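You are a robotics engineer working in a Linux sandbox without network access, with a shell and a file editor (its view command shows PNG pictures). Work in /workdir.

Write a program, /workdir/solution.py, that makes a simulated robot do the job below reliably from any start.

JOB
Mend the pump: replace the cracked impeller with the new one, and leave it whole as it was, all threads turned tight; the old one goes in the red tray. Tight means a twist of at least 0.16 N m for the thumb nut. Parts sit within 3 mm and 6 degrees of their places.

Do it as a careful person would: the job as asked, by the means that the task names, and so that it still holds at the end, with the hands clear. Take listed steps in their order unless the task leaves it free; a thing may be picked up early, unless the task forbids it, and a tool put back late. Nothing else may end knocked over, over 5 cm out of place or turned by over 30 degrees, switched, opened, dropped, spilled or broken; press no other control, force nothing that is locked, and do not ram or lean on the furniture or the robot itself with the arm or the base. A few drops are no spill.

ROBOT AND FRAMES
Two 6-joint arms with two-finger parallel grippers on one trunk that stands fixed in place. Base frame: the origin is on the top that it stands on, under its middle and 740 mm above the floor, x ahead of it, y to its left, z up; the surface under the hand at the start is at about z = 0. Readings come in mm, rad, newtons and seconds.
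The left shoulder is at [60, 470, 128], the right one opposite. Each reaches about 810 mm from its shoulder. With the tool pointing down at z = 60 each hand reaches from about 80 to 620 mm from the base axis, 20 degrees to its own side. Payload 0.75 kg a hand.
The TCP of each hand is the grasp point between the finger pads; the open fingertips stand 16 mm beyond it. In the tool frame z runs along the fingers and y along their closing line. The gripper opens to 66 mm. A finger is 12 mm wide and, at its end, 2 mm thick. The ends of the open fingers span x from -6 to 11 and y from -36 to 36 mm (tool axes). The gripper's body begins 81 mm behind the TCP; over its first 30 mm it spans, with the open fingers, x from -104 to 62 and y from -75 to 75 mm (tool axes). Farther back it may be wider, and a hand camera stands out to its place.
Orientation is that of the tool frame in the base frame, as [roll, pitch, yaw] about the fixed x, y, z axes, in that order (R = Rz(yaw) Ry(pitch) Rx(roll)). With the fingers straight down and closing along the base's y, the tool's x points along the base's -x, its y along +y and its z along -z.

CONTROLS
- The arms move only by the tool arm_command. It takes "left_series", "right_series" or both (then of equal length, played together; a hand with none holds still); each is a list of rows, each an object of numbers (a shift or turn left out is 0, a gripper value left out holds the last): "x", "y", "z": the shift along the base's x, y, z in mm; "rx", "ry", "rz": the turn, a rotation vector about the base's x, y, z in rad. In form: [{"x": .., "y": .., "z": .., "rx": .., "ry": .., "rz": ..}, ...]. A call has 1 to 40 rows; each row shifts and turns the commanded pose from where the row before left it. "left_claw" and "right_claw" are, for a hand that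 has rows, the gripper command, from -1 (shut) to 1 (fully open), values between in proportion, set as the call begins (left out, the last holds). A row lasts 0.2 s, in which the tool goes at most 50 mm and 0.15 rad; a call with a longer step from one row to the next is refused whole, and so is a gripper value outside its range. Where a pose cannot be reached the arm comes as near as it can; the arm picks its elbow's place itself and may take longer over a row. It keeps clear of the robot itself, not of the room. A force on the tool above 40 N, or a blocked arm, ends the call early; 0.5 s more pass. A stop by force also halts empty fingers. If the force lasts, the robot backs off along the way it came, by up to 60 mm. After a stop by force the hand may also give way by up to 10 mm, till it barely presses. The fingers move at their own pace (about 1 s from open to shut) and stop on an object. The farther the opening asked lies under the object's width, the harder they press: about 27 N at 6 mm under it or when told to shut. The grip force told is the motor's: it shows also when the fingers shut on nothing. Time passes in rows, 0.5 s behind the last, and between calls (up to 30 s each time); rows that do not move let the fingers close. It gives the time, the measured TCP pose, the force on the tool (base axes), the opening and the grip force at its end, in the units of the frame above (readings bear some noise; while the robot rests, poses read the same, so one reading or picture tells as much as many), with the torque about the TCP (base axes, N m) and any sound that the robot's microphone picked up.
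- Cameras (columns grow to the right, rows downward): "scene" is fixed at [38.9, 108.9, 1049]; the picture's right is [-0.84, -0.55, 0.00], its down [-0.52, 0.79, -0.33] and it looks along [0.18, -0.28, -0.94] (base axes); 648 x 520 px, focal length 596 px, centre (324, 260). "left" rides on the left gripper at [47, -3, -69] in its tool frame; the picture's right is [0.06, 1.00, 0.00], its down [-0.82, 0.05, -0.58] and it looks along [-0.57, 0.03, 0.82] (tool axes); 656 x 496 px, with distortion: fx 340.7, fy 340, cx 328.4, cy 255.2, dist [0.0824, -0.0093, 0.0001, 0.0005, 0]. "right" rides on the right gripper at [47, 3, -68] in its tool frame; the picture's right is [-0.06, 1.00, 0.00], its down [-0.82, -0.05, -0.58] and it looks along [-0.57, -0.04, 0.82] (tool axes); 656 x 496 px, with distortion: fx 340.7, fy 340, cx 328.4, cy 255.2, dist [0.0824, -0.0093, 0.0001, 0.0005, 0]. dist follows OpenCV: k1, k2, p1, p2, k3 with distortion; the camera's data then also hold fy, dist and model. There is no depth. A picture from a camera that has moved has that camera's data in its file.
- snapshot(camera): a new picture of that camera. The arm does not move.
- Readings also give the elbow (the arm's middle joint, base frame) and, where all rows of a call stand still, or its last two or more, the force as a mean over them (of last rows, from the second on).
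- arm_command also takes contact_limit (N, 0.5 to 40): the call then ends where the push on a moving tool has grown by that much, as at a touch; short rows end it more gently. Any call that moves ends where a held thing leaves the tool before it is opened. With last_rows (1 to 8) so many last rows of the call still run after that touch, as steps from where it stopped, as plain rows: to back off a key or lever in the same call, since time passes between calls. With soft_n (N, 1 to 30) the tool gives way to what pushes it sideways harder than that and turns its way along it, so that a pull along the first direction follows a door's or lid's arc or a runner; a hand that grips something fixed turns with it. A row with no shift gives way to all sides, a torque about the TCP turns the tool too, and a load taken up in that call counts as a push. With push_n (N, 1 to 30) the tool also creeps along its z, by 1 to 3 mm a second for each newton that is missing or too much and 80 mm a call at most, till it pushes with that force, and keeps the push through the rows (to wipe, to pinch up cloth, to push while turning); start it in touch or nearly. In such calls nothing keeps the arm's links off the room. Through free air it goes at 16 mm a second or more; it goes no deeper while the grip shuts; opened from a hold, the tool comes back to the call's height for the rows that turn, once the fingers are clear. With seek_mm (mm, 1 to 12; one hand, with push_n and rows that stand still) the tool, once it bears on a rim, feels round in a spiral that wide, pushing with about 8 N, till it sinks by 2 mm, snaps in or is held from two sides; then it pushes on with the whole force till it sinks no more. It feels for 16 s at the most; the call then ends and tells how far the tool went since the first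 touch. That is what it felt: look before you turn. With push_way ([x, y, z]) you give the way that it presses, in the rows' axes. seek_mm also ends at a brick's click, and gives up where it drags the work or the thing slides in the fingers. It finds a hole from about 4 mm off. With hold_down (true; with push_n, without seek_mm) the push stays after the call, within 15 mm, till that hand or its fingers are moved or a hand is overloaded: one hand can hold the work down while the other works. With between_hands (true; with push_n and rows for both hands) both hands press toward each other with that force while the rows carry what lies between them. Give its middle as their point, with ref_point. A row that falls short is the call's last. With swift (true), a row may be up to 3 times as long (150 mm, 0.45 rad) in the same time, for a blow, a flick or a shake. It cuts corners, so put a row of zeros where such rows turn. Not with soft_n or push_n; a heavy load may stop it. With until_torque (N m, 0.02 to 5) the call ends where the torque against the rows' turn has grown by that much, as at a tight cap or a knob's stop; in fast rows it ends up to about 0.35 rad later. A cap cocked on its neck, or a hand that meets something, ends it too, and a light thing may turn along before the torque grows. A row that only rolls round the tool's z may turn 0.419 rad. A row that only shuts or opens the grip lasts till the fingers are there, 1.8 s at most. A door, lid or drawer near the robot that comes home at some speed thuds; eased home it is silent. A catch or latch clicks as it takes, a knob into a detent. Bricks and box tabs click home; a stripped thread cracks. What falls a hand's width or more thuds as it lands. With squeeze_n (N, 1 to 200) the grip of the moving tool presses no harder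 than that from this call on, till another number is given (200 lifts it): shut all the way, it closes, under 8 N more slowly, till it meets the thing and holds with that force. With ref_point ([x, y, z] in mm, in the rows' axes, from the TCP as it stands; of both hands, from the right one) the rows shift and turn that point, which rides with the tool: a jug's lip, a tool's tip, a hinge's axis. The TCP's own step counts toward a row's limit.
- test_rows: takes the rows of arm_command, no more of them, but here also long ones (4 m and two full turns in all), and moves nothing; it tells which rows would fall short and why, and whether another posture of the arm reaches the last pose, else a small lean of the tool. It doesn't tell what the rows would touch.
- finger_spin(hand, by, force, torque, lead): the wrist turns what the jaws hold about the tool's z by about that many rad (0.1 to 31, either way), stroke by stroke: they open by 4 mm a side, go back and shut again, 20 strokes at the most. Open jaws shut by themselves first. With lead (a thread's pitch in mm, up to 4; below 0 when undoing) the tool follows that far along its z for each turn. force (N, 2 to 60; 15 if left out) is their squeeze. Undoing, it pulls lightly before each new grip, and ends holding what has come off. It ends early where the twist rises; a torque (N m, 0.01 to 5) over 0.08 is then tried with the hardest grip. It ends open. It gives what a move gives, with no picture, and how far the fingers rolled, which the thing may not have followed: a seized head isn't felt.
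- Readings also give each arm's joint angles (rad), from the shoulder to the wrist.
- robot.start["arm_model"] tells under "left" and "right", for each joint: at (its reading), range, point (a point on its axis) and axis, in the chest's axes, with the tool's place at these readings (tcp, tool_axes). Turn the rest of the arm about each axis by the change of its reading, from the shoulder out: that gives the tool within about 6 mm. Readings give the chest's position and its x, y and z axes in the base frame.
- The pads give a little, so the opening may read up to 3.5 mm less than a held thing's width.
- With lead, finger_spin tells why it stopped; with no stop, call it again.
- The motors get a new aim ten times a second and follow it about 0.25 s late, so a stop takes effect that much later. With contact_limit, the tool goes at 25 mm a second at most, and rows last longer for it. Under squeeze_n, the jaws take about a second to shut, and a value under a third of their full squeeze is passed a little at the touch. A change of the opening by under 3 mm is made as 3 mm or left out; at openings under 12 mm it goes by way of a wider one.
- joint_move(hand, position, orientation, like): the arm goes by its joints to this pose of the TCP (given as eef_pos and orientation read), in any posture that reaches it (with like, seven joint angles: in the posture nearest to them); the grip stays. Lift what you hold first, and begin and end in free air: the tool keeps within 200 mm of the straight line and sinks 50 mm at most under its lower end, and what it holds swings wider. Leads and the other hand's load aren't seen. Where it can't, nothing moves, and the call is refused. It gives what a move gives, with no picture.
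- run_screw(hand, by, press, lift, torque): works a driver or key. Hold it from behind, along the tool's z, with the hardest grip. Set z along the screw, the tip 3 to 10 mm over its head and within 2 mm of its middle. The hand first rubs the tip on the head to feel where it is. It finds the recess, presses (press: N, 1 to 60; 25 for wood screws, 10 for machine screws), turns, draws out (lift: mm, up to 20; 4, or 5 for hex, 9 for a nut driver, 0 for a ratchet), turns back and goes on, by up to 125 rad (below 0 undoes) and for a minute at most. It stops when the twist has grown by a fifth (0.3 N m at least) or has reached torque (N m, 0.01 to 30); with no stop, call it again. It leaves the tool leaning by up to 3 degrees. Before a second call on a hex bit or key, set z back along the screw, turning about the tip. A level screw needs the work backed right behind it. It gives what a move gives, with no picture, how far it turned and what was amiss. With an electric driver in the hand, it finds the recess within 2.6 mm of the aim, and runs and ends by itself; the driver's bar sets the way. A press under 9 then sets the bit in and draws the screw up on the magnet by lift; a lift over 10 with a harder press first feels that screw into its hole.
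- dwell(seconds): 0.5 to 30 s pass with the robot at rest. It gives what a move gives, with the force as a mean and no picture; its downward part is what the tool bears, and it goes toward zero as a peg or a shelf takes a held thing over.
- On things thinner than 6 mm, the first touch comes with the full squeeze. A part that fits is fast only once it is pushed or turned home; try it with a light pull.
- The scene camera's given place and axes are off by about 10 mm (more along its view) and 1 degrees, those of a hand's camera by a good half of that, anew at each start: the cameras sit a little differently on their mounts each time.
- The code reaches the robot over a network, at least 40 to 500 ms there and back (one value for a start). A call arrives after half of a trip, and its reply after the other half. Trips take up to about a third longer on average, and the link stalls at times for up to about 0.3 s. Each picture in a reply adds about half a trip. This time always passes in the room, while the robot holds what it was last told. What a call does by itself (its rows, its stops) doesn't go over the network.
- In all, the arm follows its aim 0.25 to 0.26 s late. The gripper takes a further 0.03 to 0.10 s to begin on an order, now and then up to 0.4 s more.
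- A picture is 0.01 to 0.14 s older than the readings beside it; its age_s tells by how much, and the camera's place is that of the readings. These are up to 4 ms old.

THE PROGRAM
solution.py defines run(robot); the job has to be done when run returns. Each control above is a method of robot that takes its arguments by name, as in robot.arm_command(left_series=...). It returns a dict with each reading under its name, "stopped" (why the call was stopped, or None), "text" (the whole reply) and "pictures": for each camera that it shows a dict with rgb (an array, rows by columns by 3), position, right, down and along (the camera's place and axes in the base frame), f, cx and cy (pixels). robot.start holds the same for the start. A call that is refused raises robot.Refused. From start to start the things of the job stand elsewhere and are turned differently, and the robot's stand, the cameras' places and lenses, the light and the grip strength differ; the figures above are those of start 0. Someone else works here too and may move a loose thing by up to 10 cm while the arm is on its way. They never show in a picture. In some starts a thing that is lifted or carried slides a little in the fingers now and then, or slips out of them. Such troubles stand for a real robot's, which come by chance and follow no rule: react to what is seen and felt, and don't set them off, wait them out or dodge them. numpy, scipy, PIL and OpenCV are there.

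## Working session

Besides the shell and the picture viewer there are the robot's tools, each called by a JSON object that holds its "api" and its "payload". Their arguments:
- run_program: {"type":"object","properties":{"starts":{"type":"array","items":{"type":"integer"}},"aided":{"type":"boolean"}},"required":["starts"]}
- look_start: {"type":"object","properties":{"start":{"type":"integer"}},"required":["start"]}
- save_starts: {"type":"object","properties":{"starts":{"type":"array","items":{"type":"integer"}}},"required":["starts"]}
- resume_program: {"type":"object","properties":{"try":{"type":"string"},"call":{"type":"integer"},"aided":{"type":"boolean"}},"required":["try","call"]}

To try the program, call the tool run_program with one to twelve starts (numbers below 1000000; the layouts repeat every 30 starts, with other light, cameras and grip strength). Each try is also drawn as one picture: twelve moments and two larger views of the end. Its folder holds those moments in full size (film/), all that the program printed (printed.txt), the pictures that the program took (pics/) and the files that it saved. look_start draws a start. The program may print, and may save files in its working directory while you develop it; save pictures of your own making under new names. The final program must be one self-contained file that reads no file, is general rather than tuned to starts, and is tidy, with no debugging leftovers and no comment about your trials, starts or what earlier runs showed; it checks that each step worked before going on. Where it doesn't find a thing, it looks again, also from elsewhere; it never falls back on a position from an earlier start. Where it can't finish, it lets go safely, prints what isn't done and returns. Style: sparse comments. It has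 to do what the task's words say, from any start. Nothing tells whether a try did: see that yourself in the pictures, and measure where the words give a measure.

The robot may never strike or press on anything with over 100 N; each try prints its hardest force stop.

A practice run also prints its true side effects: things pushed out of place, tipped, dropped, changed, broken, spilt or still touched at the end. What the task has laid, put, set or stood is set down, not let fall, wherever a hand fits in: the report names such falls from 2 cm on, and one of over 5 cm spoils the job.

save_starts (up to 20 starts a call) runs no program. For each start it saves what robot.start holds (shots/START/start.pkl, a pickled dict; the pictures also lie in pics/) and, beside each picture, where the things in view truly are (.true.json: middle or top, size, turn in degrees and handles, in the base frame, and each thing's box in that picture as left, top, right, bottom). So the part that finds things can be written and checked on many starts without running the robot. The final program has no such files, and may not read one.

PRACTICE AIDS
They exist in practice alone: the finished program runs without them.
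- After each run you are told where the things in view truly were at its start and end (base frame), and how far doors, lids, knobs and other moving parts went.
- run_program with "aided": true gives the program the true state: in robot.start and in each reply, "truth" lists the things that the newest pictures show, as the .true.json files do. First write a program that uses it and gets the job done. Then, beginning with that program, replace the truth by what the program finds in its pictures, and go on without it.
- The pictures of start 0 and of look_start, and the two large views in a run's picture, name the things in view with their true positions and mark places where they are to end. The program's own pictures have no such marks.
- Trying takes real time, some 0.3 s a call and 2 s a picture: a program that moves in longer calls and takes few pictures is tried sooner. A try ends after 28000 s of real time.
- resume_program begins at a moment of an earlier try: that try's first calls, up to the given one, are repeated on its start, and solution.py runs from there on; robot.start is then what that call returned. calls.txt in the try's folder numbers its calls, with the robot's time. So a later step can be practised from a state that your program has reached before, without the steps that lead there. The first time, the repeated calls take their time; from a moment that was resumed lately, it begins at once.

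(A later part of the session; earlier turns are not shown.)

```bash
cd /workdir/dev; cat src/c_arm.py
```

```text
# ---------------------------------------------------------------- arms

JOINTS = [0, 1, 3, 4, 5, 6]
SHOULDER, ROLL = 1, 5
SAG = np.radians([0, -.55, -.3, 0, -.1, 0])
FRICTION = np.radians([.17, 1.1, .55, .38, .38, .28])
SCATTER = np.radians([.07, .15, .17, .2, .13, .15])
ROLL_LIMIT = 2.8
STRETCH = 575.
PAD = np.array([0., 0., 10.])


def tool_pose(reply, side):
    return pose(reply[side + '_eef_pos'], Rotation.from_euler('xyz', reply[side + '_orientation']).as_matrix())


class Arm:
    """One arm, steered in joint space with its sag, friction and reading errors allowed for."""

    def __init__(self, robot, side, sounds):
        start, model = robot.start, robot.start['arm_model'][side]
        chest = pose(start['chest position'], np.transpose(start['chest axes']))
        self.robot, self.side, self.sounds = robot, side, sounds
        self.signs = np.r_[np.ones(5), -np.sign(np.dot(model['axis'][-1], model['tool_axes'][2]))]
        self.zero, self.limits = np.array(model['at'])[JOINTS] * self.signs, np.array(model['range'])[JOINTS]
        self.points = apply(chest, np.array(model['point'])[JOINTS])
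        self.axes = unit(np.array(model['axis'])[JOINTS] @ chest[:3, :3].T) * self.signs[:, None]
        self.home = chest @ pose(model['tcp'], Rotation.from_matrix(np.transpose(model['tool_axes'])).as_matrix())
        self.shoulder = self.points[SHOULDER]
        self.wrist = apply(inv(self.home), self.points[4])
        self.offset, self.shift, self.sights = np.zeros(6), np.zeros(3), []
        self.lag = np.c_[SAG, FRICTION]
        self.doubt = np.array([np.diag([.3 * f, .2 * f]) ** 2 for f in FRICTION])
        self.read(start)
        self.aim = self.q.copy()
        self.camera = inv(tool_pose(start, side)) @ Picture(start['pictures'][side]).pose
        self.part = self.hold = self.grasp = None
        self.resting = self.adrift = False

    def fk(self, q):
        T, axes, points = np.eye(4), np.zeros((6, 3)), np.zeros((6, 3))
        for i, R in enumerate(turn(self.axes * (q - self.zero)[:, None])):
            axes[i], points[i] = T[:3, :3] @ self.axes[i], apply(T, self.points[i])
            T = T @ pose(self.points[i] - R @ self.points[i], R)
        T = T @ self.home
        return T, np.r_[np.cross(axes, T[:3, 3] - points).T, axes.T]

    def at(self, q=None):
        return pose(self.shift) @ self.fk((self.q if q is None else q) + self.offset)[0]

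    def jacobian(self, q, point):
        T, J = self.fk(q + self.offset)
        J[:3] += np.cross(J[3:].T, T[:3, :3] @ point).T
        return J

    def ik(self, T, q):
        weight = np.array([1, 1, 1, 200, 200, 200.])
        for _ in range(40):
            F, J = self.fk(q + self.offset)
            miss, J = gap(T, pose(self.shift) @ F) * weight, J * weight[:, None]
            d = np.linalg.solve(J.T @ J + 4 * np.eye(6), J.T @ miss)
            q = q + d * min(1, .3 / max(abs(d).max(), 1e-9))
            if abs(d).max() < 1e-5:
                break
        if np.linalg.norm(miss) > 1 or (q < self.limits[:, 0] + .04).any() or (q > self.limits[:, 1] - .04).any():
            raise Trouble(f'the {self.side} hand cannot reach {np.round(T[:3, 3])}')
        return q

    def read(self, reply):
        q = np.array(reply[self.side + '_joint angles'])[JOINTS] * self.signs
        T, J = self.fk(q)
        weight = np.array([1, 1, 1, 300, 300, 300.])
        J, miss = J * weight[:, None], gap(tool_pose(reply, self.side), T) * weight
        self.q = q + np.linalg.solve(J.T @ J + 1e4 * np.eye(6), J.T @ miss)
        self.opening, self.push = reply[self.side + '_opening'], reply[self.side + '_wrist_force'][2]
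        self.squeeze, self.twist = reply[self.side + '_grasp_force'], reply[self.side + '_torque'][2]
        self.listen(reply)

    def listen(self, reply):
        self.sounds += re.findall(r'\b(pop|snap)\b', reply['text'])

    def heading(self, p):
        return np.arctan2(*(p - self.shift - self.shoulder)[1::-1])

    def distance(self, p):
        return np.hypot(*(p - self.shoulder)[:2])

    def roll_of(self, T):
        return wrap(yaw(T @ pose(R=DOWN)) - self.heading(T[:3, 3]))

    def facing(self, p, roll=0., lean=0.):
        """The tool at p, pointing down but for an outward lean."""
        return pose(p, rz(self.heading(np.array(p))) @ turn([0, -lean, 0]) @ rz(roll) @ DOWN)

    def lean_for(self, T):
        outward = np.cross(unit((T[:3, 3] - self.shoulder) * [1, 1, 0]), UP)
        for lean in np.arange(0, .9, .02):
            leaning = pose(T[:3, 3], turn(outward * lean) @ T[:3, :3])
            if np.linalg.norm(apply(leaning, self.wrist) - self.shift - self.shoulder) < STRETCH:
                break
        return lean, leaning

    def within_reach(self, T):
        return self.lean_for(T)[1]

    def send(self, aims, **options):
        rows, last = [], self.aim
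        for aim in aims:
            d = gap(self.fk(aim)[0], self.fk(last)[0])
            most = .41 if abs(aim - last)[:ROLL].max() < 1e-9 else .147
            n = int(max(np.linalg.norm(d[:3]) / 49, np.linalg.norm(d[3:]) / most)) + 1
            rows += [dict(zip(('x', 'y', 'z', 'rx', 'ry', 'rz'), (d / n).tolist()))] * n
            last = aim
        for i in range(0, len(rows), 40):
            reply = self.robot.arm_command(**{self.side + '_series': rows[i:i + 40]}, **options)
            if reply['stopped']:
                break
        self.read(reply)
        self.aim, self.resting = last.copy(), False
        if reply['stopped'] or 'out of reach' in reply['text']:
            self.aim, self.adrift = self.q.copy(), True
            raise Trouble(f'the {self.side} arm was stopped')

    def follow(self, path, free=True, rest=0, **options):
        """Go through joint poses, leading each joint by its friction; free moves refine that lead."""
        path = np.r_[[self.q], path]
        steps, sag, friction = np.diff(path, axis=0), *self.lag.T
        way = np.zeros_like(steps)
        for j in range(6):
            side, k = np.clip((self.aim - self.q - sag)[j] / friction[j], -1, 1), 0
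            while k < len(steps):
                end = k + 1
                while end < len(steps) and steps[end, j] * steps[k, j] >= 0 and (steps[k, j] or not steps[end, j]):
                    end += 1
                run = steps[k:end, j].sum()
                side = np.sign(run) if abs(run) > .4 * SCATTER[j] else side
                way[k:end, j], k = side, end
        aims = list(path[1:] + sag + way * friction)
        self.send(aims + aims[-1:] * rest, **options)
        free = free and not self.adrift and abs(self.push) < 5
        for j in np.flatnonzero(free * (abs(way[-1]) == 1) * (abs(self.q - path[0]) > 2 * SCATTER)):
            self.doubt[j, 0, 0] += (.03 * FRICTION[j] * (1 + 8 * abs(self.q - path[0])[:3].sum())) ** 2
            h, miss = np.array([1, way[-1, j]]), path[-1, j] - self.q[j]
            spread = np.sqrt(h @ self.doubt[j] @ h + 2 * SCATTER[j] ** 2)
            gain = self.doubt[j] @ h / spread ** 2
            self.lag[j] += gain * np.clip(miss, -2.2 * spread, 2.2 * spread)
            self.doubt[j] -= np.outer(gain, h @ self.doubt[j])

    def line(self, T, q, speed):
        """Joint poses along an eased straight line, bent round the trunk where it would pass too near."""
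        start = self.at(q)
        ends = np.array([start[:3, 3], T[:3, 3]])
        first, last = (rz(-self.heading(A[:3, 3])) @ A[:3, :3] for A in (start, T))
        spin = Rotation.from_matrix(last @ first.T).as_rotvec()
        clear = min(*np.hypot(*ends[:, :2].T), 160.)
        n = int(1.25 * max(np.linalg.norm(ends[1] - ends[0]) / (.2 * speed), np.linalg.norm(spin) / .11)) + 2
        path = []
        for t in np.arange(1, n + 1) / n:
            t -= .6 * np.sin(2 * np.pi * t) / (2 * np.pi)
            p = [1 - t, t] @ ends
            p[:2] *= max(clear / np.hypot(*p[:2]), 1)
            q = self.ik(pose(p, rz(self.heading(p)) @ turn(t * spin) @ first), q)
            path.append(q)
        return path

    def move(self, T, speed=60., **options):
        self.follow(self.line(T, self.q, speed), **options)

    def travel(self, T, height, **options):
        """Go up to that height, roll, cross over and come down to T."""
        here, path = self.at(), [self.q]
        if here[2, 3] < height - 5:
            path += self.line(self.within_reach(raised(here, height - here[2, 3])), self.q, 140.)
        roll = self.roll_of(T) - self.roll_of(self.at(path[-1]))
        if abs(roll) > .5:
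            n = int(abs(roll) / .38) + 1
            path += [path[-1] + np.eye(6)[ROLL] * roll * k / n for k in range(1, n + 1)]
        if T[2, 3] < height - 5:
            path += self.line(self.within_reach(raised(T, height - T[2, 3])), path[-1], 110. if self.part else 200.)
        self.follow(path[1:] + self.line(T, path[-1], 140.), rest=1, **options)

    def error(self, T, point=PAD):
        return gap(T @ pose(point), self.at() @ pose(point))

    def settle(self, T, point=PAD, side=.8, height=2., lean=.025, spin=.05, tries=8):
        """Correct the pose by small steps, each with the few joints that help most."""
        allowed, stuck = np.array([side, side, height, lean, lean, spin]), np.zeros(6)
        for _ in range(tries):
            miss = self.error(T, point) / allowed
            if np.hypot(*miss[:2]) < 1 and abs(miss[2:]).max() < 1:
                return
            J, plans = self.jacobian(self.q, point) / allowed[:, None], []
            for use in list(itertools.product((False, True), repeat=6))[1:]:
                use, d = np.array(use), np.zeros(6)
                d[use] = np.linalg.lstsq(J[:, use], miss, rcond=None)[0]
                plans.append((((miss - J @ d) ** 2).sum() + .6 * ((J * SCATTER)[:, use] ** 2).sum(), d))
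            start, d = self.q, min(plans, key=lambda plan: plan[0])[1]
            d += stuck * (stuck * d > 0)
            n = int(abs(d).max() / .014) + 1
            self.follow(start + d * np.arange(1, n + 1)[:, None] / n)
            stuck = .5 * d * (abs(self.q - start) < .3 * abs(d))

    def shoulder_turn(self, q, dz):
        return np.eye(6)[SHOULDER] * dz / self.jacobian(q, PAD)[2, SHOULDER]

    def dip(self, dz, pace=4):
        """Sink or press by the shoulder alone, so that no other joint slips."""
        down = self.shoulder_turn(self.q, -dz)
        slack = self.q[SHOULDER] + self.lag[SHOULDER] @ [1, np.sign(down[SHOULDER])] - self.aim[SHOULDER]
        taut = self.aim + np.eye(6)[SHOULDER] * slack * (slack * down[SHOULDER] > 0)
        n = int(abs(dz) / pace) + 1
        self.send([taut + down * k / n for k in range(1, n + 1)])

    def poised(self, T, dz):
        """The pose from which a dip of dz ends at T."""
        q = self.ik(T, self.q)
        return self.at(q + self.shoulder_turn(q, dz))

    def relax(self):
        slack = self.q + self.lag[:, 0]
        n = int(np.linalg.norm(gap(self.fk(slack)[0], self.fk(self.aim)[0])[:3]) / 12) + 1
        self.send(np.linspace(self.aim, slack, n + 1)[1:])

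    def jaws(self, width):
        return {self.side + '_claw': float(np.clip(width / 33 - 1, -1, 1))}

    def open_to(self, width):
        self.send([self.aim] * 4, **self.jaws(width))

    def roll_to(self, angle, pace=.41, wait=0, **options):
        n = int(abs(angle - self.aim[ROLL]) / pace) + 1
        step = np.eye(6)[ROLL] * (angle - self.aim[ROLL]) / n
        self.send([self.aim] * wait + [self.aim + k * step for k in range(1, n + 1)], **options)

    def jump(self, q):
        """Go to joint angles q; unlike rows, this leaves no doubt where the motors are aimed."""
        T, like = self.fk(q)[0], np.insert(q * self.signs, 2, 0)
        self.read(self.robot.joint_move(hand=self.side, position=T[:3, 3].tolist(), like=like.tolist(),
                                        orientation=Rotation.from_matrix(T[:3, :3]).as_euler('xyz').tolist()))
        self.aim, self.adrift = q.copy(), False

    def rest(self):
        if not self.resting:
            T = self.facing([self.shoulder[0] + 170, .94 * self.shoulder[1], 260])
            self.jump(self.ik(T, np.radians([10, -34, 115, 0, 100, 0])))
            self.resting = True

    def picture(self):
        reply = self.robot.snapshot(camera=self.side)
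        self.listen(reply)
        picture = Picture(reply['pictures'][self.side])
        picture.joints = self.q
        return self.place(picture)

    def place(self, picture):
        picture.pose = self.at() @ self.camera
        picture.screen = moved(fingers(self.opening, 64.), inv(self.camera))
        if self.part:
            picture.screen += moved(self.part.shape, inv(self.camera) @ self.hold)
        return picture

    def calibrate(self, picture):
        """Find how the camera sits on the hand from the outline of the fingers."""
        tool, shape, picture.screen = self.at(), fingers(self.opening), []
        guesses = picture.seek(shape, [pose(picture.pose[:3, 2] * d) @ tool for d in (-12, -6, 0, 6, 12)], 50, 3)
        score, T = picture.best(shape, guesses, (8, 8, 8, .008, .008, .008), pose(), (16, 8, 4, 3))
        if score > .7:
            self.camera = inv(T) @ picture.pose
        self.place(picture)
        return score

    def learn(self, epoch, T):
        """Estimate the joints' reading errors: the pump, seen at T, stands level and still on the table."""
        if self.sights and abs(self.q - self.sights[-1][1]).max() < .04:
            return
        self.sights = self.sights[-40:] + [(epoch, self.q, inv(self.at()) @ T)]
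        for _ in range(3):
            H = np.eye(6) / np.radians(2.5) ** 2
            g, before = -H @ self.offset, None
            for epoch, q, seen in self.sights:
                T, J = self.at(q) @ seen, self.jacobian(q, seen[:3, 3])
                e = np.r_[T[:3, 3], -T[1, 2], T[0, 2], yaw(T)]
                terms = [(J[2:5], e[2:5], np.array([1.2, .006, .006]))]
                if before and before[0] == epoch:
                    change = np.r_[(e - before[2])[:2], wrap(e[5] - before[2][5])]
                    terms.append(((J - before[1])[[0, 1, 5]], change, np.array([1., 1., .006])))
                before = epoch, J, e
                for A, r, sigma in terms:
                    A, r = A / sigma[:, None], r / sigma
                    weight = 1 / (1 + r @ r / 30)
                    H, g = H + weight * A.T @ A, g - weight * A.T @ r
            self.offset = self.offset + np.linalg.solve(H, g)
```

```bash
cd /workdir/dev; sed -n 1,440p src/d_job.py
```

```text
# ---------------------------------------------------------------- the job

STILL = 1e-3
HOVER = 7.
TIGHT = .3
NUT_STIFFNESS = .55
TRIES = 6
PULLING_LEAN, HOLDING_LEAN, TIPPING_LEAN = .55, 1.08, .78
LOOKOUTS = [(140, 240), (290, 240), (290, 100), (140, 100), (130, 380), (290, 380)]


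def best_cell(score):
    if score.max() == -np.inf:
        raise Trouble('there is no room on the table')
    return pose([*GRID[np.unravel_index(score.argmax(), score.shape)], 0])


class Part:
    """A part of the pump. While fitted it stands rise mm over its seat; while loose it is at T.

    tumbles: for each tilt at which it may lie after a fall, where along its axis it is gripped then.
    """

    def __init__(self, name, shape, colour, seat, pin, grip, width, tumbles=()):
        self.name, self.shape, self.colour, self.seat = name, shape, colour, pose(seat)
        self.pin, self.entry, self.grip, self.width = pin, pin - seat[2], grip, width
        self.corners = np.concatenate([solid.corners for solid in shape])
        self.height, self.radius = self.corners[:, 2].max(), np.hypot(*self.corners[:, :2].T).max()
        self.middle, self.pinches, self.stances = UP * self.height / 2, {0.: grip - PAD[2], **dict(tumbles)}, [0.]
        self.share = .1 if shape is COVER else .3
        self.fitted, self.rise, self.T, self.floor = True, 0., None, 0.

    def resting(self, T, tipped=0., turned=0.):
        """Its pose on its floor, with its middle where T has it."""
        R = rz(yaw(T) + turned) @ turn([0, tipped, 0])
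        p = apply(T, self.middle) - R @ self.middle
        return pose([*p[:2], self.floor - (self.corners @ R[2]).min()], R)


class Job:
    def __init__(self, robot):
        self.robot, self.sounds = robot, []
        self.arms = [Arm(robot, side, self.sounds) for side in ('left', 'right')]
        self.nuts = [Part('thumb nut', NUT, 'black', [x, 0, 78], STUD_TOP, 33, 25.3, {1.3: 25, np.pi: 7})
                     for x in (-STUD_X, STUD_X)]
        self.cover = Part('cover', COVER, 'blue', [0, 0, 72], STUD_TOP, 57, 20.9)
        self.cap = Part('shaft cap', CAP, 'green', [0, 0, 89], SHAFT_TOP, 22, 13.6, {1.57: 6.6, np.pi: 3})
        self.old, self.new = (Part(name, IMPELLER, colour, [0, 0, 57.5], SHAFT_TOP, 34, 12.8, {2.08: 4})
                              for name, colour in (('cracked impeller', 'brown'), ('new impeller', 'blue')))
        self.new.fitted, self.new.floor = False, TRAY_FLOOR
        self.parts = [*self.nuts, self.cover, self.cap, self.old, self.new]
        self.todo = [('take off', part) for part in (*self.nuts, self.cover, self.cap)] + [('discard', self.old)]
        self.todo += [('fit', part) for part in (self.new, self.cap, self.cover, *self.nuts)]
        self.pump = self.tray = self.missing = self.stuck = None
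        self.free = np.zeros(GRID.shape[:2])
        self.scene_shift, self.epoch = np.zeros(3), 0

    # ---- looking

    def assembly(self, without=None):
        shape = list(PUMP)
        for part in [*self.nuts, self.cover] if self.cover.fitted else self.parts:
            if part is self.missing and part is not without:
                shape += blank(moved(part.shape, part.seat))
            elif part.fitted and part is not without:
                shape += moved(part.shape, raised(part.seat, part.rise))
        return shape

    def loose(self, but):
        return [part for part in self.parts if part is not but and not part.fitted and part.T is not None]

    def top(self):
        return max(solid.corners[:, 2].max() for solid in self.assembly())

    def place(self, part):
        return self.pump @ raised(part.seat, part.rise) if part.fitted else part.T

    def scene(self):
        for arm in self.arms:
            arm.rest()
        picture = Picture(self.robot.snapshot(camera='scene')['pictures']['scene'])
        picture.pose = pose(self.scene_shift) @ picture.pose
        return picture

    def chart(self, picture, weight):
        seen, table = picture.plan('table')
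        self.free = np.clip(self.free + weight * np.where(table, 1, -1. * seen), -2, 2)

    def bench(self):
        """Where a part may stand: near the robot, or on the open table. Pictures of parts on the leaflet lie outside."""
        free = cv2.morphologyEx(np.uint8(self.free >= 0), cv2.MORPH_OPEN, disc(14))
        _, labels = cv2.connectedComponents(free)
        table = labels == np.bincount(labels[free > 0], self.free[free > 0], 1).argmax()
        table = cv2.erode(cv2.dilate(np.uint8(table), disc(50)), disc(28)) > 0
        feet = np.minimum.reduce([far(pose()) - 60] + [far(pose(arm.shoulder)) - 130 for arm in self.arms])
        return (abs(GRID[..., 0] - 170) < np.where(table, 260, 150)) & (feet > 0)

    def spot_pump(self, picture, places, radius):
        shape = self.assembly()
        for place in places:
            guesses = [pose([*place[:2], 0], rz(a)) for a in np.radians(np.arange(0, 360, 12))]
            guesses = picture.seek(shape, guesses, radius, 8, level=True)
            score, T = picture.best(shape, guesses, (10, 10, 10, .03, .03, .15), pose(UP * 60))
            if score > .35:
                score, T = picture.best(shape, [T, T @ pose(R=rz(np.pi))], (10, 10, 20, .04, .04, .15), pose(UP * 60))
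            if score > .6 and abs(T[2, 3]) < 50 and tilt(T) < .2:
                return T

    def view(self, arm, p, height, roll=0.):
        """Take the hand camera to where it has a good view of p on the table."""
        T = arm.facing([*p[:2], height], roll) @ pose([.2 * height, 0, 0])
        T = pose(unit(T[:3, 3] * [1, 1, 0]) * max(140 - np.hypot(*T[:2, 3]), 0)) @ T
        arm.travel(arm.within_reach(T), min(height, self.cruise(arm)))

    def find_pump(self, arm, anew=False):
        """Look for the pump from high up, first where it is thought to be."""
        known = [] if self.pump is None else [self.pump[:3, 3]]
        for place in known + [(200, 0), (170, 140), (170, -140), (320, 0)]:
            self.view(arm, place, 250)
            picture = arm.picture()
            arm.calibrate(picture)
            around = picture.ground([(u, v) for v in (130, 270) for u in (330, 170, 490)], 60)
            T = self.spot_pump(picture, [place, *around], 110)
            if T is not None:
                if not anew and abs(gap(T, self.pump)[5]) > np.pi / 2:
                    T = T @ pose(R=rz(np.pi))
                self.epoch += 1
                self.pump = T
                return self.look(arm, picture=picture)
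        raise Trouble('the pump is not to be seen')

    def survey(self):
        scene = self.scene()
        spotted = self.pump = self.spot_pump(scene, [(210, 10), (210, 150), (210, -150)], 130)
        known = None
        for arm in sorted(self.arms, key=lambda a: a.distance(spotted[:3, 3]) if spotted is not None else 0):
            arm.calibrate(arm.picture())
            self.clear_for(arm)
            pictures = [self.find_pump(arm, anew=True)]
            for roll in (1.2, -1.2):
                self.view(arm, self.pump[:3, 3], 180, roll)
                picture = arm.picture()
                arm.calibrate(picture)
                pictures.append(self.look(arm, picture=picture))
            if known is None:
                known = self.pump
            else:
                arm.shift = arm.shift + (known - self.pump)[:3, 3] * [1, 1, 0]
                self.pump = pose(arm.shift) @ self.pump
            for picture in pictures:
                picture.pose = arm.at(picture.joints) @ arm.camera
                self.chart(picture, .6)
        if spotted is not None:
            self.scene_shift = (known - spotted)[:3, 3]
            scene.pose = pose(self.scene_shift) @ scene.pose
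        self.chart(scene, 1)
        self.tray = scene.tray()
        self.new.T = next(iter(self.match(scene, self.new, self.candidates(scene, self.new), 12)), None)

    def look(self, arm, focus=None, picture=None, also=()):
        """Measure the pump, and any part in the hand, with the hand camera."""
        picture = picture or arm.picture()
        if arm.part:
            self.check_hold(arm, picture)
        shape, pivot = self.assembly(arm.part), pose(UP * 80) if focus is None else raised(focus.seat, 15)
        for radius, turns, count in ((40, [0], 2), (200, np.arange(-.6, .61, .15), 6)):
            guesses = picture.seek(shape, [self.pump @ pose(R=rz(a)) for a in turns], radius, count, level=count > 2)
            score, T = picture.best(shape, [self.pump, *also, *guesses], (6, 6, 6, .04, .04, .1), pivot, (12, 8, 5, 3, 3))
            if score > (.35 if abs(gap(T @ pivot, self.pump @ pivot) / [4, 4, 4, .05, .05, .08]).max() < 1 else .5):
                break
        else:
            raise Trouble('the pump is not where it was')
        seen = inv(arm.at()) @ T
        if len(arm.sights) < 3 or score > .5 and abs(T[2, 3]) < 5 and tilt(T) < .04:
            arm.learn(self.epoch, T)
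        self.pump = arm.at() @ seen
        arm.place(picture)
        if focus and tilt(self.pump) < .07:
            level = upright(self.pump @ pivot) @ inv(pivot)
            agrees, T = picture.fit(shape, level, (3, 3, 1, STILL, STILL, .05), pivot, (6, 4, 3))
            if agrees > score - .1:
                self.pump = T
        return picture

    def measure(self, picture, part, rises):
        """How high a part stands over its seat, or None if it is not on the pump."""
        guesses = [self.pump @ raised(part.seat, rise) for rise in rises]
        rest = blank(moved(self.assembly(part), inv(raised(part.seat, np.mean(rises)))))
        score, T = picture.best(part.shape + rest, guesses, (.6, .6, 3, .003, .003, .01), pose(), (8, 4, 3))
        if score > .45 and picture.share(part.colour, part.shape, T) > part.share:
            return (inv(self.pump @ part.seat) @ T)[2, 3]
        if score > .3 and picture.share(part.colour, part.shape, guesses[0]) > .7:
            return rises[0]

    def check_hold(self, arm, picture):
        """Measure how the held part sits between the fingers, and whether it has slid there."""
        part, tool = arm.part, arm.at()
        if abs(arm.opening - part.width) > 4:
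            raise Trouble(f'the {part.name} is not in the fingers')
        picture.screen = moved(fingers(arm.opening, 64.), inv(arm.camera))
        pivot, sway = inv(arm.grasp) @ pose(PAD), .01 if part is self.cap else .02
        score, T = picture.fit(part.shape, tool @ arm.grasp, (.7, .7, 1, .01, sway, .03), pivot, (6, 4, 3))
        if score < .72:
            slides = [tool @ arm.grasp @ pivot @ pose([x, 0, z], turn([0, a, 0])) @ inv(pivot)
                      for x in (-4, 0, 4) for z in (-4, 0, 4, 8) for a in (-.2, 0, .2)]
            other = picture.best(part.shape, slides, (1.5, .7, 1.5, .01, 2 * sway, .03), pivot, (8, 5, 3, 3))
            if other[0] > max(score + .12, .55):
                score, T = other
                arm.grasp = inv(tool) @ T
        if score > .45:
            arm.hold = inv(tool) @ T
        arm.place(picture)

    def match(self, picture, part, places, radius):
        """Poses near these at which the picture shows the part, the best first."""
        fits, others = [], [apply(other.T, other.middle) for other in self.loose(part)]
        for place, tipped in itertools.product(places, part.stances):
            turns, count, spread = [0], 2, (6, 6, 2.5, .008, .008, STILL)
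            if part is self.cover:
                turns, spread = np.arange(-1.5, 1.6, .15), (6, 6, 2.5, .008, .008, .1)
            elif 0 < tipped < np.pi:
                turns, count, spread = np.arange(0, 6.2, .3), 4, (6, 6, 2.5, .05, .05, .2)
            guesses = [part.resting(place, tipped, angle) for angle in turns]
            for guess in [part.resting(place, tipped), *picture.seek(part.shape, guesses, radius, count, level=True)]:
                score, T = picture.fit(part.shape, guess, spread, inv(guess) @ pose(apply(guess, part.middle)))
                score += min(picture.share(part.colour, part.shape, T) / (6 * part.share), .55)
                alone = all(np.hypot(*(apply(T, part.middle) - p)[:2]) > 20 for p in others)
                if score > (1.05 if tipped else .93) and alone and picture.sees(apply(T, part.corners)).mean() > .7:
                    bore_shows = apply(inv(T), picture.pose[:3, 3])[2] < 0
                    fits.append((score + .05 * bore_shows, T))
        return [T for _, T in sorted(fits, key=lambda fit: -fit[0])]

    def candidates(self, picture, part):
        """Where patches of the part's colour are, the likeliest first."""
        area = part.radius * max(part.radius, part.height / 2)
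        places = picture.blobs(part.colour, part.floor + part.height / 3, .6 * part.share * area, 8 * area)
        last = part.T if part.T is not None else pose([150, 0, 0])
        places, bench = [pose([*p[:2], part.floor], rz(yaw(last))) for p in places], self.bench()
        places = [T for T in places if apart(T, self.pump) > 45 and bench[far(T) < CELL].any()]
        return sorted(places, key=lambda T: apart(T, last) / 1000 - picture.share(part.colour, part.shape, T))[:6]

    def locate(self, arm, part):
        """Measure a loose part with the hand camera; returns the picture if it shows the part."""
        picture = arm.picture()
        picture.block(self.assembly(), self.pump)
        found = self.match(picture, part, [part.T], 60) or self.match(picture, part, self.candidates(picture, part), 40)
        if found:
            part.T = found[0]
            return picture

    def tour(self, places, arms, height=170):
        """Take a hand camera to each of these places in turn and then all over the table."""
        stops = [(min(arms, key=lambda arm: arm.distance(p)), p) for p in places]
        for arm in sorted(arms, key=lambda arm: arm.resting):
            side = np.sign(arm.shoulder[1])
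            stops += [(arm, np.array([x, side * y, 0])) for x, y in LOOKOUTS]
        for arm, p in stops:
            if arm.distance(p) < 620:
                self.clear_for(arm)
                self.view(arm, p, height)
                yield arm, p

    def search(self, part):
        """Look for a loose part where it was, then where the scene camera suggests, then all over."""
        def hints():
            if part.T is not None:
                yield [part.T[:3, 3]], 1
            scene = self.scene()
            scene.block(self.assembly(), self.pump)
            yield [T[:3, 3] for T in self.candidates(scene, part)[:4]], None

        for places, most in hints():
            for arm, p in itertools.islice(self.tour(places, self.arms), most):
                part.T = pose([*p[:2], part.floor], np.eye(3) if part.T is None else part.T[:3, :3])
                if self.locate(arm, part):
                    return
        raise Trouble(f'the {part.name} is not to be seen')

    def check_seat(self, part):
        """Look whether a part is on the pump."""
        seat = self.pump @ part.seat
        arm = min(self.arms, key=lambda arm: arm.distance(seat[:3, 3]))
        self.clear_for(arm)
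        arm.travel(arm.within_reach(arm.facing(apply(seat, UP * (part.grip + 55)))), self.cruise(arm))
        rise = self.measure(self.look(arm, part), part, np.arange(0, part.entry, 3))
        if rise is not None and not (part.fitted and abs(rise - part.rise) < 1.6):
            part.rise = max(rise, 0)
        part.fitted, self.missing = rise is not None, None

    def find_tray(self, arms):
        for arm, _ in self.tour([] if self.tray is None else [self.tray[:3, 3]], arms):
            tray = arm.picture().tray(self.tray)
            if tray is not None:
                self.tray = tray
                return
        raise Trouble('the red tray is not to be seen')

    def room(self, part):
        """For each cell of the grid, how much bare table a part would have around it there."""
        free = cv2.morphologyEx(np.uint8(self.free > 0), cv2.MORPH_CLOSE, np.ones((3, 3), np.uint8))
        rooms = [cv2.distanceTransform(free, cv2.DIST_L2, 5) * CELL, far(self.pump) - 105, far(pose()) - 95,
                 GRID[..., 0] - 30] + [far(T) - 95 for T in (self.tray, self.new.T) if T is not None]
        room = np.minimum.reduce(rooms) - part.radius / 2
        for other in self.loose(part):
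            room = np.minimum(room, far(other.T) - other.radius - part.radius)
        return room

    def free_spot(self, arm, part):
        """A bare place on the table with room for the hand."""
        room, reach = self.room(part), far(pose(arm.shoulder))
        score = np.minimum(room, 55) - .06 * far(self.pump) - .15 * np.maximum(GRID[..., 0] - 300, 0)
        score[(reach < 200) | (reach > 510) | (room < 15)] = -np.inf
        return best_cell(score)

    # ---- handling

    def clear_for(self, arm):
        for other in self.arms:
            if other is not arm:
                other.rest()

    def cruise(self, arm):
        return self.top() + 14 + (arm.part.grip if arm.part else 18)

    def grip_pose(self, arm, part, roll, lean=0.):
        return arm.facing(apply(self.place(part), UP * part.grip) - PAD, roll, lean) @ pose(-PAD)

    def cover_roll(self, arm, T, near):
        """The roll at which the fingers close along the cover's length."""
        roll = arm.roll_of(T @ pose(R=DOWN)) + np.pi / 2
        return near + wrap(2 * (roll - near)) / 2

    def holding(self, arm, T, roll=None):
        """The tool pose that stands the held part upright at T; given a roll, turned as that needs."""
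        tool = upright(T) @ inv(arm.hold)
        if roll is None:
            return tool
        return pose(T[:3, 3], rz(yaw(T) + roll - arm.roll_of(tool))) @ inv(arm.hold)

    def sight(self, arm, part):
        """Measure the part that the hand is about to grip."""
        if not part.fitted:
            picture = self.locate(arm, part)
            if not picture:
                raise Trouble(f'the {part.name} is not where it was')
            return picture
        picture = self.look(arm, part)
        rise = self.measure(picture, part, [part.rise])
        if rise is None:
            raise Trouble(f'the {part.name} is not on the pump')
        if abs(rise - part.rise) > (1.6 if part in self.nuts else 3):
            part.rise += .6 * (rise - part.rise)
        return picture

    def roomy_roll(self, arm, picture, part):
        """The roll at which the fingers come down clear of whatever stands beside a round part."""
        points = np.array([(x, side * (arm.opening / 2 + y), 16 - back) for back in (0, 8, 16, 24) for side in (-1, 1)
                           for x in np.linspace(-4 - .36 * back, 10 + .2 * back, 4) for y in (0, 2 + .22 * back, 4 + .45 * back)])
        costs = {}
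        for roll in (0, .4, -.4, .8, -.8, 1.2, -1.2, 1.57, -1.57):
            blocked, unseen = picture.clutter(apply(self.grip_pose(arm, part, roll), points), moved(part.shape, part.T))
            costs[roll] = blocked + .15 * unseen + .05 * abs(roll)
            if roll == 0 and blocked < .03:
                break
        return min(costs, key=costs.get)

    def approach(self, arm, part, roll=0., lean=0.):
        """Bring the open fingers round a part."""
        def goal():
            turned = self.cover_roll(arm, self.place(part), roll) if part is self.cover else roll
            return self.grip_pose(arm, part, turned, lean)

        def above():
            return arm.within_reach(raised(goal(), 45 if part.fitted else 85 - part.grip / 2))

        def come(height):
            if self.cramped(part):
                raise Trouble(f'the {part.name} is too near the pump')
            arm.travel(above(), height, **arm.jaws(part.width + 13))

        come(self.cruise(arm))
        for again in range(3):
            picture = self.sight(arm, part)
            if not (part.fitted or part is self.cover or lean > .04 or roll):
                roll = self.roomy_roll(arm, picture, part)
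            miss = arm.error(above())
            if np.hypot(*miss[:2]) < 12 and abs(miss[5]) < .3:
                break
            come(self.cruise(arm) if np.hypot(*miss[:2]) > 30 else 0)
        arm.move(raised(goal(), 24))
        arm.settle(raised(goal(), 24), side=2.5, height=5, tries=2)
        arm.move(goal(), 25, contact_limit=14)
        for _ in range(3):
            self.sight(arm, part)
            miss = arm.error(goal())
            if np.hypot(*miss[:2]) > 7:
                break
            arm.settle(goal(), side=1., lean=.02)
            if np.linalg.norm(miss[:3]) < 4:
                return arm.relax()
        raise Trouble(f'the hand does not get round the {part.name}')

    def grip(self, arm, part):
        if part is self.cap and part.fitted:
            arm.dip(-1)  # a hand that already strains upward cannot push the cap deeper as it shuts
        arm.open_to(0)
        self.epoch += part.fitted
        if abs(arm.opening - part.width) > 3:
            raise Trouble(f'the fingers missed the {part.name}')
        self.claim(arm, part)

    def claim(self, arm, part):
        hold = inv(arm.at()) @ upright(self.place(part))
        hold[:3, :3] = swing(hold[:3, 2], unit(hold[:3, 2] * [1, 0, 1])) @ hold[:3, :3]
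        hold[1, 3] = 0
        arm.part, arm.hold, arm.grasp = part, hold, hold

    def lift(self, arm, part):
        """Draw the gripped part straight up and make sure that it came, and nothing else."""
        gripped, pump, part.T = arm.at(), self.pump, self.place(part)
        if not part.fitted:
            arm.move(raised(gripped, 25), 35)
            return self.check_hold(arm, arm.picture())
        if part is self.cap:
            arm.dip(-18, pace=50)
        else:
            arm.move(raised(gripped, max(part.entry + HOVER - part.rise, 0)), 35, free=False)
        for pulls in range(7 if self.stuck is part else 3):
            if pulls:
                arm.dip(-7)
            self.epoch += 1
            picture = arm.picture()
            self.check_hold(arm, picture)
            try:
                self.look(arm, part, picture, also=[arm.at() @ inv(gripped) @ pump])
            except Trouble:
                break
            if self.pump[2, 3] > 5 or tilt(self.pump) > .07:
```

```bash
cd /workdir/dev; sed -n 441,900p src/d_job.py
```

```text
                break
            if self.held_rise(arm) > part.entry + 1:
                part.fitted = False
                return
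        self.pump, self.stuck = pump, part
        arm.relax()
        arm.move(gripped, 20, free=False)
        self.release(arm)
        raise Trouble(f'the {part.name} does not come off the pump')

    def reach_for(self, arm, part):
        """Grip a part in a way that suits its place on the pump."""
        hover = arm.facing([*self.pump[:2, 3], part.pin + HOVER + part.grip])
        roll, lean = 0., arm.lean_for(hover)[0] * (part not in (self.cover, *self.nuts))
        if part is self.cover and not part.fitted:
            turned = yaw(part.T) - arm.heading(part.T[:3, 3]) - yaw(self.pump) + arm.heading(self.pump[:3, 3])
            roll = wrap(self.cover_roll(arm, self.pump, 0.) + turned)
            roll -= np.pi * np.sign(roll) * (abs(roll) > 2.4)
        self.approach(arm, part, roll, lean)
        self.grip(arm, part)

    def hold_down(self, arm):
        """Press the pump to the table with one finger, laid on its rim next to the stud."""
        self.clear_for(arm)
        self.find_pump(arm)
        frame, away = pose(self.pump[:3, 3], rz(arm.heading(self.pump[:3, 3]))), np.sign(arm.shoulder[1])
        stud = away * min((apply(inv(frame) @ self.pump, nut.seat[:3, 3]) for nut in self.nuts), key=lambda p: p[0])[1]
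        aside = np.clip(stud - 9 if stud > -10 else stud + 29, -15, 15)
        p = apply(frame, [-np.sqrt(22 ** 2 - aside ** 2) - 10, away * (aside + 34), 87])
        T = arm.facing(p, 0., HOLDING_LEAN)
        arm.travel(raised(T, 30), 170, **arm.jaws(66))
        arm.move(raised(T, 6))
        arm.dip(8)
        self.press(arm, 26, 14)

    def pull_cap(self, arm):
        """Pull the cap off while the other hand holds the pump down."""
        helper, = (other for other in self.arms if other is not arm)
        try:
            self.hold_down(helper)
            self.approach(arm, self.cap, 0., PULLING_LEAN)
            self.grip(arm, self.cap)
            self.lift(arm, self.cap)
        finally:
            helper.relax()
            helper.move(helper.at() @ pose([-8, 0, -70]), free=False)
            helper.rest()

    def take(self, arm, part):
        if part is self.cap is self.stuck and part.fitted:
            self.pull_cap(arm)
        elif arm.part is not part:
            (self.unscrew if part.fitted and part in self.nuts else self.reach_for)(arm, part)
            self.lift(arm, part)

    def release(self, arm):
        part, arm.part = arm.part, None
        part.T = arm.at() @ arm.hold
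        arm.relax()
        arm.open_to(part.width + 13)

    def carry(self, arm, spot, height):
        """Bring the held part over a spot; returns the picture that shows it still in the hand."""
        roll = np.clip(arm.q[ROLL], -1.6, 1.6) if arm.part is self.cover else 0.
        arm.travel(arm.within_reach(self.holding(arm, raised(spot, height), roll)), self.cruise(arm))
        picture = arm.picture()
        self.check_hold(arm, picture)
        return picture

    def lower(self, arm, T):
        """Go down to T, and on until the held part bears on the ground."""
        arm.move(raised(T, 8))
        touch = arm.push + 3.5
        arm.move(raised(T, -1), 25, free=False)
        self.press(arm, touch, 4)

    def set_down(self, arm, spot):
        part = arm.part
        self.lower(arm, self.holding(arm, spot, arm.roll_of(arm.at())))
        self.release(arm)
        part.floor = spot[2, 3]
        arm.move(raised(arm.at(), 35))
        if not self.locate(arm, part):
            raise Trouble(f'the {part.name} does not stand where it was put')

    def park(self, arm):
        for _ in range(4):
            spot = self.free_spot(arm, arm.part)
            self.chart(self.carry(arm, spot, 70), 2)
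            if self.room(arm.part).flat[far(spot).argmin()] > 12:
                return self.set_down(arm, spot)
        raise Trouble(f'there is no room for the {arm.part.name}')

    def held_rise(self, arm):
        return (inv(self.pump @ arm.part.seat) @ arm.at() @ arm.hold)[2, 3]

    def insert(self, arm, part):
        """Start the held part on its shaft or studs."""
        entry = part.entry

        def goal(rise, aside=(0, 0, 0)):
            T = pose(arm.at()[:3, :3] @ aside) @ self.pump @ raised(part.seat, rise)
            return self.holding(arm, T, None if part is self.cover else 0.)

        arm.travel(arm.within_reach(goal(entry + 25)), self.cruise(arm))
        for aside in ((0, 0, 0), (0, 0, 0), (1.5, 0, 0), (-1.5, 0, 0), (0, 1.3, 0), (0, -1.3, 0)):
            for _ in range(4):
                self.look(arm, part)
                poised, tip = arm.poised(goal(entry, aside), HOVER), arm.hold[:3, 3]
                miss = arm.error(poised, tip)
                if np.hypot(*miss[:2]) < .9 and abs(miss[2]) < 3.5 and abs(miss[3:5]).max() < .025:
                    break
                if np.linalg.norm(miss[:3]) > 8:
                    arm.move(poised, 45)
                arm.settle(poised, tip, side=.7, height=3, lean=.02, spin=.01 if part is self.cover else .1)
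            self.epoch += 1
            touch = max(arm.push, 0) + 7
            arm.dip(self.held_rise(arm) - entry + 2)
            for _ in range(8):
                if self.held_rise(arm) < entry - 5 or arm.push > touch:
                    break
                arm.dip(3)
            self.look(arm, part)
            if self.held_rise(arm) < entry - 4:
                part.fitted, part.rise = True, self.held_rise(arm)
                return
            arm.move(goal(entry + HOVER + 3), 35, free=False)
        raise Trouble(f'the {part.name} does not go on')

    def press(self, arm, force, most):
        for _ in range(most):
            if arm.push > force:
                return
            arm.dip(np.clip((force + 1 - arm.push) / 1.6, 2, 5))

    def holds(self, arm):
        """A light pull tells whether the cap holds."""
        height = arm.at()[2, 3]
        arm.relax()
        for _ in range(6):
            arm.dip(-1.5)
            if arm.push < -5 or arm.at()[2, 3] > height + 3.5:
                break
        fast = arm.push < -5
        self.press(arm, 7, 8)
        return fast

    def push_home(self, arm, part):
        if self.held_rise(arm) > 6:
            arm.move(raised(arm.at(), -self.held_rise(arm)), 25, free=False)
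        self.press(arm, 15 if part is self.cap else 7, 8)
        if part is self.cap and self.sounds[-1:] != ['snap']:
            self.press(arm, 26, 10)
            if self.sounds[-1:] != ['snap'] and not self.holds(arm):
                raise Trouble('the cap does not click on')
        part.rise = self.held_rise(arm)
        if part.rise > 4 and part is not self.cap:
            self.lift(arm, part)
            raise Trouble(f'the {part.name} sticks')
        part.rise = 0.
        self.release(arm)
        arm.move(raised(arm.at(), 25), 45)
        rise = self.measure(self.look(arm, part), part, [0, 3, 6, 9])
        if rise is None or rise > (5.5 if part is self.new else 3):
            raise Trouble(f'the {part.name} is not on its seat')

    # ---- fallen parts

    def cramped(self, part):
        return part is not self.cover and not part.fitted and apart(part.T, self.pump) < 112

    def tipping_spot(self, arm, part):
        """A place with room for the hand to lean to either side."""
        room, sideways = np.float32(self.room(part)), unit(GRID - arm.shoulder[:2]) @ [[0, 1], [-1, 0]]
        cells = [(GRID + d * sideways - GRID[0, 0])[..., ::-1] / CELL for d in (-110, -55, 0, 55, 110)]
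        score = np.min([Picture.sample(room, cell) for cell in cells], 0).clip(max=60) - .02 * far(part.T)
        score += .4 * np.min([far(self.pump)] + [far(other.T) for other in self.loose(part)], 0).clip(max=180)
        score[(abs(far(pose(arm.shoulder)) - 380) > 60) | (room < 15)] = -np.inf
        return best_cell(score)

    def slanted(self, arm, part, way, lean):
        """Tool axes that lean that way and close across the part's axis, with the camera's side low if it can be."""
        z = np.sin(lean) * unit(way * [1, 1, 0]) - np.cos(lean) * UP
        y = unit(np.cross(part.T[:3, 2], z))
        R = np.column_stack([np.cross(y, z), y, z])
        return min(R, R @ rz(np.pi), key=lambda R: abs(arm.roll_of(pose(part.T[:3, 3], R))) + 2 * R[2, 0])

    def shift(self, arm, part, grasp, drop):
        """Take a part with the tool's axes as grasp; put it down with the pads over drop, and the axes as that."""
        def goal(back):
            along = part.pinches[min(part.pinches, key=lambda tipped: abs(tipped - tilt(part.T)))]
            return pose(apply(part.T, UP * along) + 2.5 * UP, grasp) @ pose(-PAD - UP * back)

        arm.travel(goal(100 if self.cramped(part) else 60), self.cruise(arm), **arm.jaws(2 * part.radius + 12))
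        for back in (25, 0):
            expected = goal(back)
            self.sight(arm, part)
            if apart(goal(back), expected) > 15:
                raise Trouble(f'the {part.name} is not where it was')
            arm.move(goal(back), 25, contact_limit=14)
            arm.settle(goal(back), side=1.5, tries=3)
        arm.relax()
        hold, drop = inv(arm.at()) @ part.T, drop @ pose(-PAD)
        drop = raised(drop, -apply(drop @ hold, part.corners)[:, 2].min())
        arm.ik(drop, arm.q)
        arm.open_to(0)
        if arm.opening < 10:
            raise Trouble(f'the fingers missed the {part.name}')
        arm.travel(raised(drop, 40), 70 if apart(drop, arm.at()) < 60 else self.top() + 50)
        self.lower(arm, drop)
        part.T, part.floor = arm.at() @ hold, 0.
        arm.relax()
        arm.open_to(arm.opening + 14)
        arm.move(arm.at() @ pose(-50 * UP), 40)

    def stand_up(self, part):
        """Bring a stray part to where there is room. A fallen one is laid across the arm's way, then tipped up."""
        wrist = part.T[:3, 3] + 110 * self.cramped(part) * unit((part.T - self.pump)[:3, 3])
        arm, spot = min(self.arms, key=lambda arm: arm.distance(wrist)), None
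        self.clear_for(arm)
        for _ in range(8):
            self.view(arm, part.T[:3, 3], self.cruise(arm) if self.cramped(part) else 85)
            self.sight(arm, part)
            p, axis, tipped = part.T[:3, 3], part.T[:3, 2], tilt(part.T)
            if tipped < .3 and not self.cramped(part):
                part.stances = [0.]
                return
            outward = unit((p - arm.shoulder) * [1, 1, 0])
            way = unit(-axis * [1, 1, 0]) if .3 < tipped < 2.8 else np.cross(UP, outward)
            askew = np.arctan(way @ outward / np.cross(way, outward)[2])
            if spot is not None and apart(part.T, spot) < 50 and abs(askew) < .5:
                grasp = self.slanted(arm, part, way, TIPPING_LEAN)
                drop = pose(spot[:3, 3], turn(np.cross(UP, way) * min(tipped, 1.4)) @ grasp)
            else:
                way, lean = (self.pump[:3, 3] - p, .45) if self.cramped(part) else (outward, .1)
                grasp, spot = self.slanted(arm, part, way, lean), self.tipping_spot(arm, part)
                drop = pose(spot[:3, 3], rz(arm.heading(spot[:3, 3]) - arm.heading(p) - askew) @ grasp)
            self.shift(arm, part, grasp, drop)
        raise Trouble(f'the {part.name} does not stand up')

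    # ---- threads

    def sweep(self, arm, nut):
        """The range of roll for strokes; next to the trunk the hand's long side must not face it."""
        p = self.place(nut)[:3, 3]
        if np.hypot(*(p - arm.shift)[:2]) > 130:
            return -ROLL_LIMIT, ROLL_LIMIT
        inward = wrap(np.arctan2(-p[1], -p[0]) - arm.heading(p) - arm.offset[ROLL])
        return (inward + .7, ROLL_LIMIT) if inward < 0 else (-ROLL_LIMIT, inward - .7)

    def regrip(self, arm, nut, roll):
        arm.roll_to(roll, wait=2, **arm.jaws(nut.width + 10))
        self.epoch += 1
        self.sight(arm, nut)
        goal = self.grip_pose(arm, nut, arm.roll_of(arm.at()))
        miss = arm.error(goal)
        if np.linalg.norm(miss[:3]) > 8:
            raise Trouble('the pump has moved under the hand')
        if np.hypot(*miss[:2]) > 1.5 or abs(miss[2]) > 2.5 or abs(miss[3:5]).max() > .04:
            arm.settle(goal, side=1., spin=.5)
            arm.relax()

    def stroke(self, arm, nut, to, **options):
        start = arm.q[ROLL]
        arm.roll_to(to, **options)
        if abs(arm.opening - nut.width) > 3:
            raise Trouble('the fingers lost the thumb nut')
        nut.rise = np.clip(nut.rise + (arm.q[ROLL] - start) / (2 * np.pi) * PITCH, 0, THREAD)

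    def bear_down(self, arm, force=11):
        """Hold the pump to the table through the gripped nut, so that it does not turn along."""
        arm.open_to(0)
        self.press(arm, force, 4)

    def unscrew(self, arm, nut):
        low, high = self.sweep(arm, nut)
        self.approach(arm, nut, low + arm.offset[ROLL])
        if nut.rise < 1:
            self.bear_down(arm)
            self.stroke(arm, nut, low + 1., pace=.12)
            arm.relax()
        for _ in range(int(100 / (high - low))):
            self.stroke(arm, nut, high, wait=2, **arm.jaws(nut.width - 7))
            if nut.rise >= THREAD:
                gripped = arm.at()
                arm.move(raised(gripped, 5), 20, free=False)
                rise = self.measure(self.look(arm, nut), nut, [THREAD, THREAD + 3, THREAD + 6])
                if rise is not None and rise > THREAD + 1.2:
                    nut.rise = rise
                    return self.claim(arm, nut)
                arm.move(gripped, 20, free=False)
                arm.relax()
            self.regrip(arm, nut, low)
        raise Trouble('the thumb nut does not come off')

    def tighten(self, arm, nut, low):
        """Turn on by short steps, feeling the twist; tells whether the nut got tight before the stroke's end."""
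        self.bear_down(arm)
        while arm.aim[ROLL] > low + .1:
            step = .4 if arm.twist < .1 else np.clip((TIGHT + .03 - arm.twist) / NUT_STIFFNESS, .08, .25)
            self.stroke(arm, nut, max(arm.aim[ROLL] - step, low), pace=.2)
            if arm.twist > TIGHT:
                return True
            self.press(arm, 7, 2)
        arm.relax()
        return False

    def screw(self, arm, nut):
        """Run a nut down its stud and tighten it."""
        low, high = self.sweep(arm, nut)
        for _ in range(int(110 / (high - low))):
            self.regrip(arm, nut, high)
            easy = (nut.rise - .45) / PITCH * 2 * np.pi
            if easy > .5:
                self.bear_down(arm, 7)
                self.stroke(arm, nut, max(high - easy, low))
                arm.relax()
            if easy < high - low - 2 and self.tighten(arm, nut, low):
                nut.rise = 0.
                return print(f'Thumb nut tightened with {arm.twist:.2f} N m.')
        raise Trouble('the thumb nut does not get tight')

    # ---- steps

    def arm_for(self, action, part):
        for arm in self.arms:
            if arm.part is part:
                return arm
        if action == 'discard':
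            self.find_tray(self.arms)
        if not part.fitted and part.T is None:
            self.search(part)
        ends = [self.place(part), self.tray if action == 'discard' else self.pump @ part.seat]
        return min(self.arms, key=lambda arm: max(arm.distance(T[:3, 3]) for T in ends))

    def take_off(self, arm, part):
        self.take(arm, part)
        self.park(arm)

    def discard(self, arm, part):
        self.take(arm, part)
        self.find_tray([arm])
        self.carry(arm, self.tray, 45)
        self.set_down(arm, raised(self.tray, TRAY_FLOOR))

    def fit(self, arm, part):
        if not part.fitted:
            self.take(arm, part)
            self.insert(arm, part)
        elif part in self.nuts:
            self.approach(arm, part, self.sweep(arm, part)[1] + arm.offset[ROLL])
        else:
            self.reach_for(arm, part)
        if part not in self.nuts:
            return self.push_home(arm, part)
        if arm.part:
            self.press(arm, 6, 4)
            arm.part, part.rise = None, THREAD
            self.stroke(arm, part, self.sweep(arm, part)[0])
            arm.relax()
        self.screw(arm, part)
        arm.relax()
        arm.open_to(part.width + 10)
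        arm.move(raised(arm.at(), 35), 45)
        rise = self.measure(self.look(arm, part), part, [0, 2, 4])
        if rise is None or rise > 1.5:
            part.rise = rise or 0.
            raise Trouble('the thumb nut is not down on the cover')

    def back_off(self, arm):
        """Get clear, keeping hold of a loose part only."""
        part = arm.part
        if part and (part.fitted or abs(arm.opening - part.width) > 4):
            arm.part, part.T = None, arm.at() @ arm.hold
        arm.relax()
        if not arm.part and arm.squeeze > 5:
            arm.open_to(max(arm.opening + 10, 24))
        arm.move(arm.within_reach(raised(arm.at(), max(self.cruise(arm) - arm.at()[2, 3], 10))), 50, free=False)
        if arm.adrift:
            arm.jump(arm.q)

    def recover(self, part):
        """After a trouble: get clear, then find the pump and the part anew."""
        busy = [arm for arm in self.arms if not arm.resting]
        for arm in busy:
            self.back_off(arm)
        self.missing = None if any(arm.part for arm in self.arms) else part
        self.find_pump((busy or self.arms)[0])
        if self.missing:
            self.check_seat(part)
            if not part.fitted:
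                part.stances = list(part.pinches)
                self.search(part)
                self.stand_up(part)

    def perform(self, action, part):
        for again in range(TRIES):
            try:
                if again:
                    self.recover(part)
                arm = self.arm_for(action, part)
                self.clear_for(arm)
                return getattr(self, action.replace(' ', '_'))(arm, part)
            except (Trouble, self.robot.Refused) as trouble:
                print(f'Trouble: {trouble}.')
        raise Trouble(f'could not {action} the {part.name}')

    def work(self):
        if self.pump is None:
            self.survey()
        while self.todo:
            self.perform(*self.todo[0])
            del self.todo[0]

    def withdraw(self):
        """Put down whatever is held and take the hands away."""
        for arm in self.arms:
            if self.todo and self.pump is not None and not arm.resting:
                with suppress(Trouble, self.robot.Refused):
                    self.back_off(arm)
                    if arm.part:
                        self.park(arm)
            with suppress(Trouble, self.robot.Refused):
                arm.rest()


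def run(robot):
    job = Job(robot)
    try:
        job.work()
    except (Trouble, robot.Refused) as trouble:
        print(f'Stopped: {trouble}. Not done:', ', '.join(f'{action} the {part.name}' for action, part in job.todo))
    job.withdraw()
```

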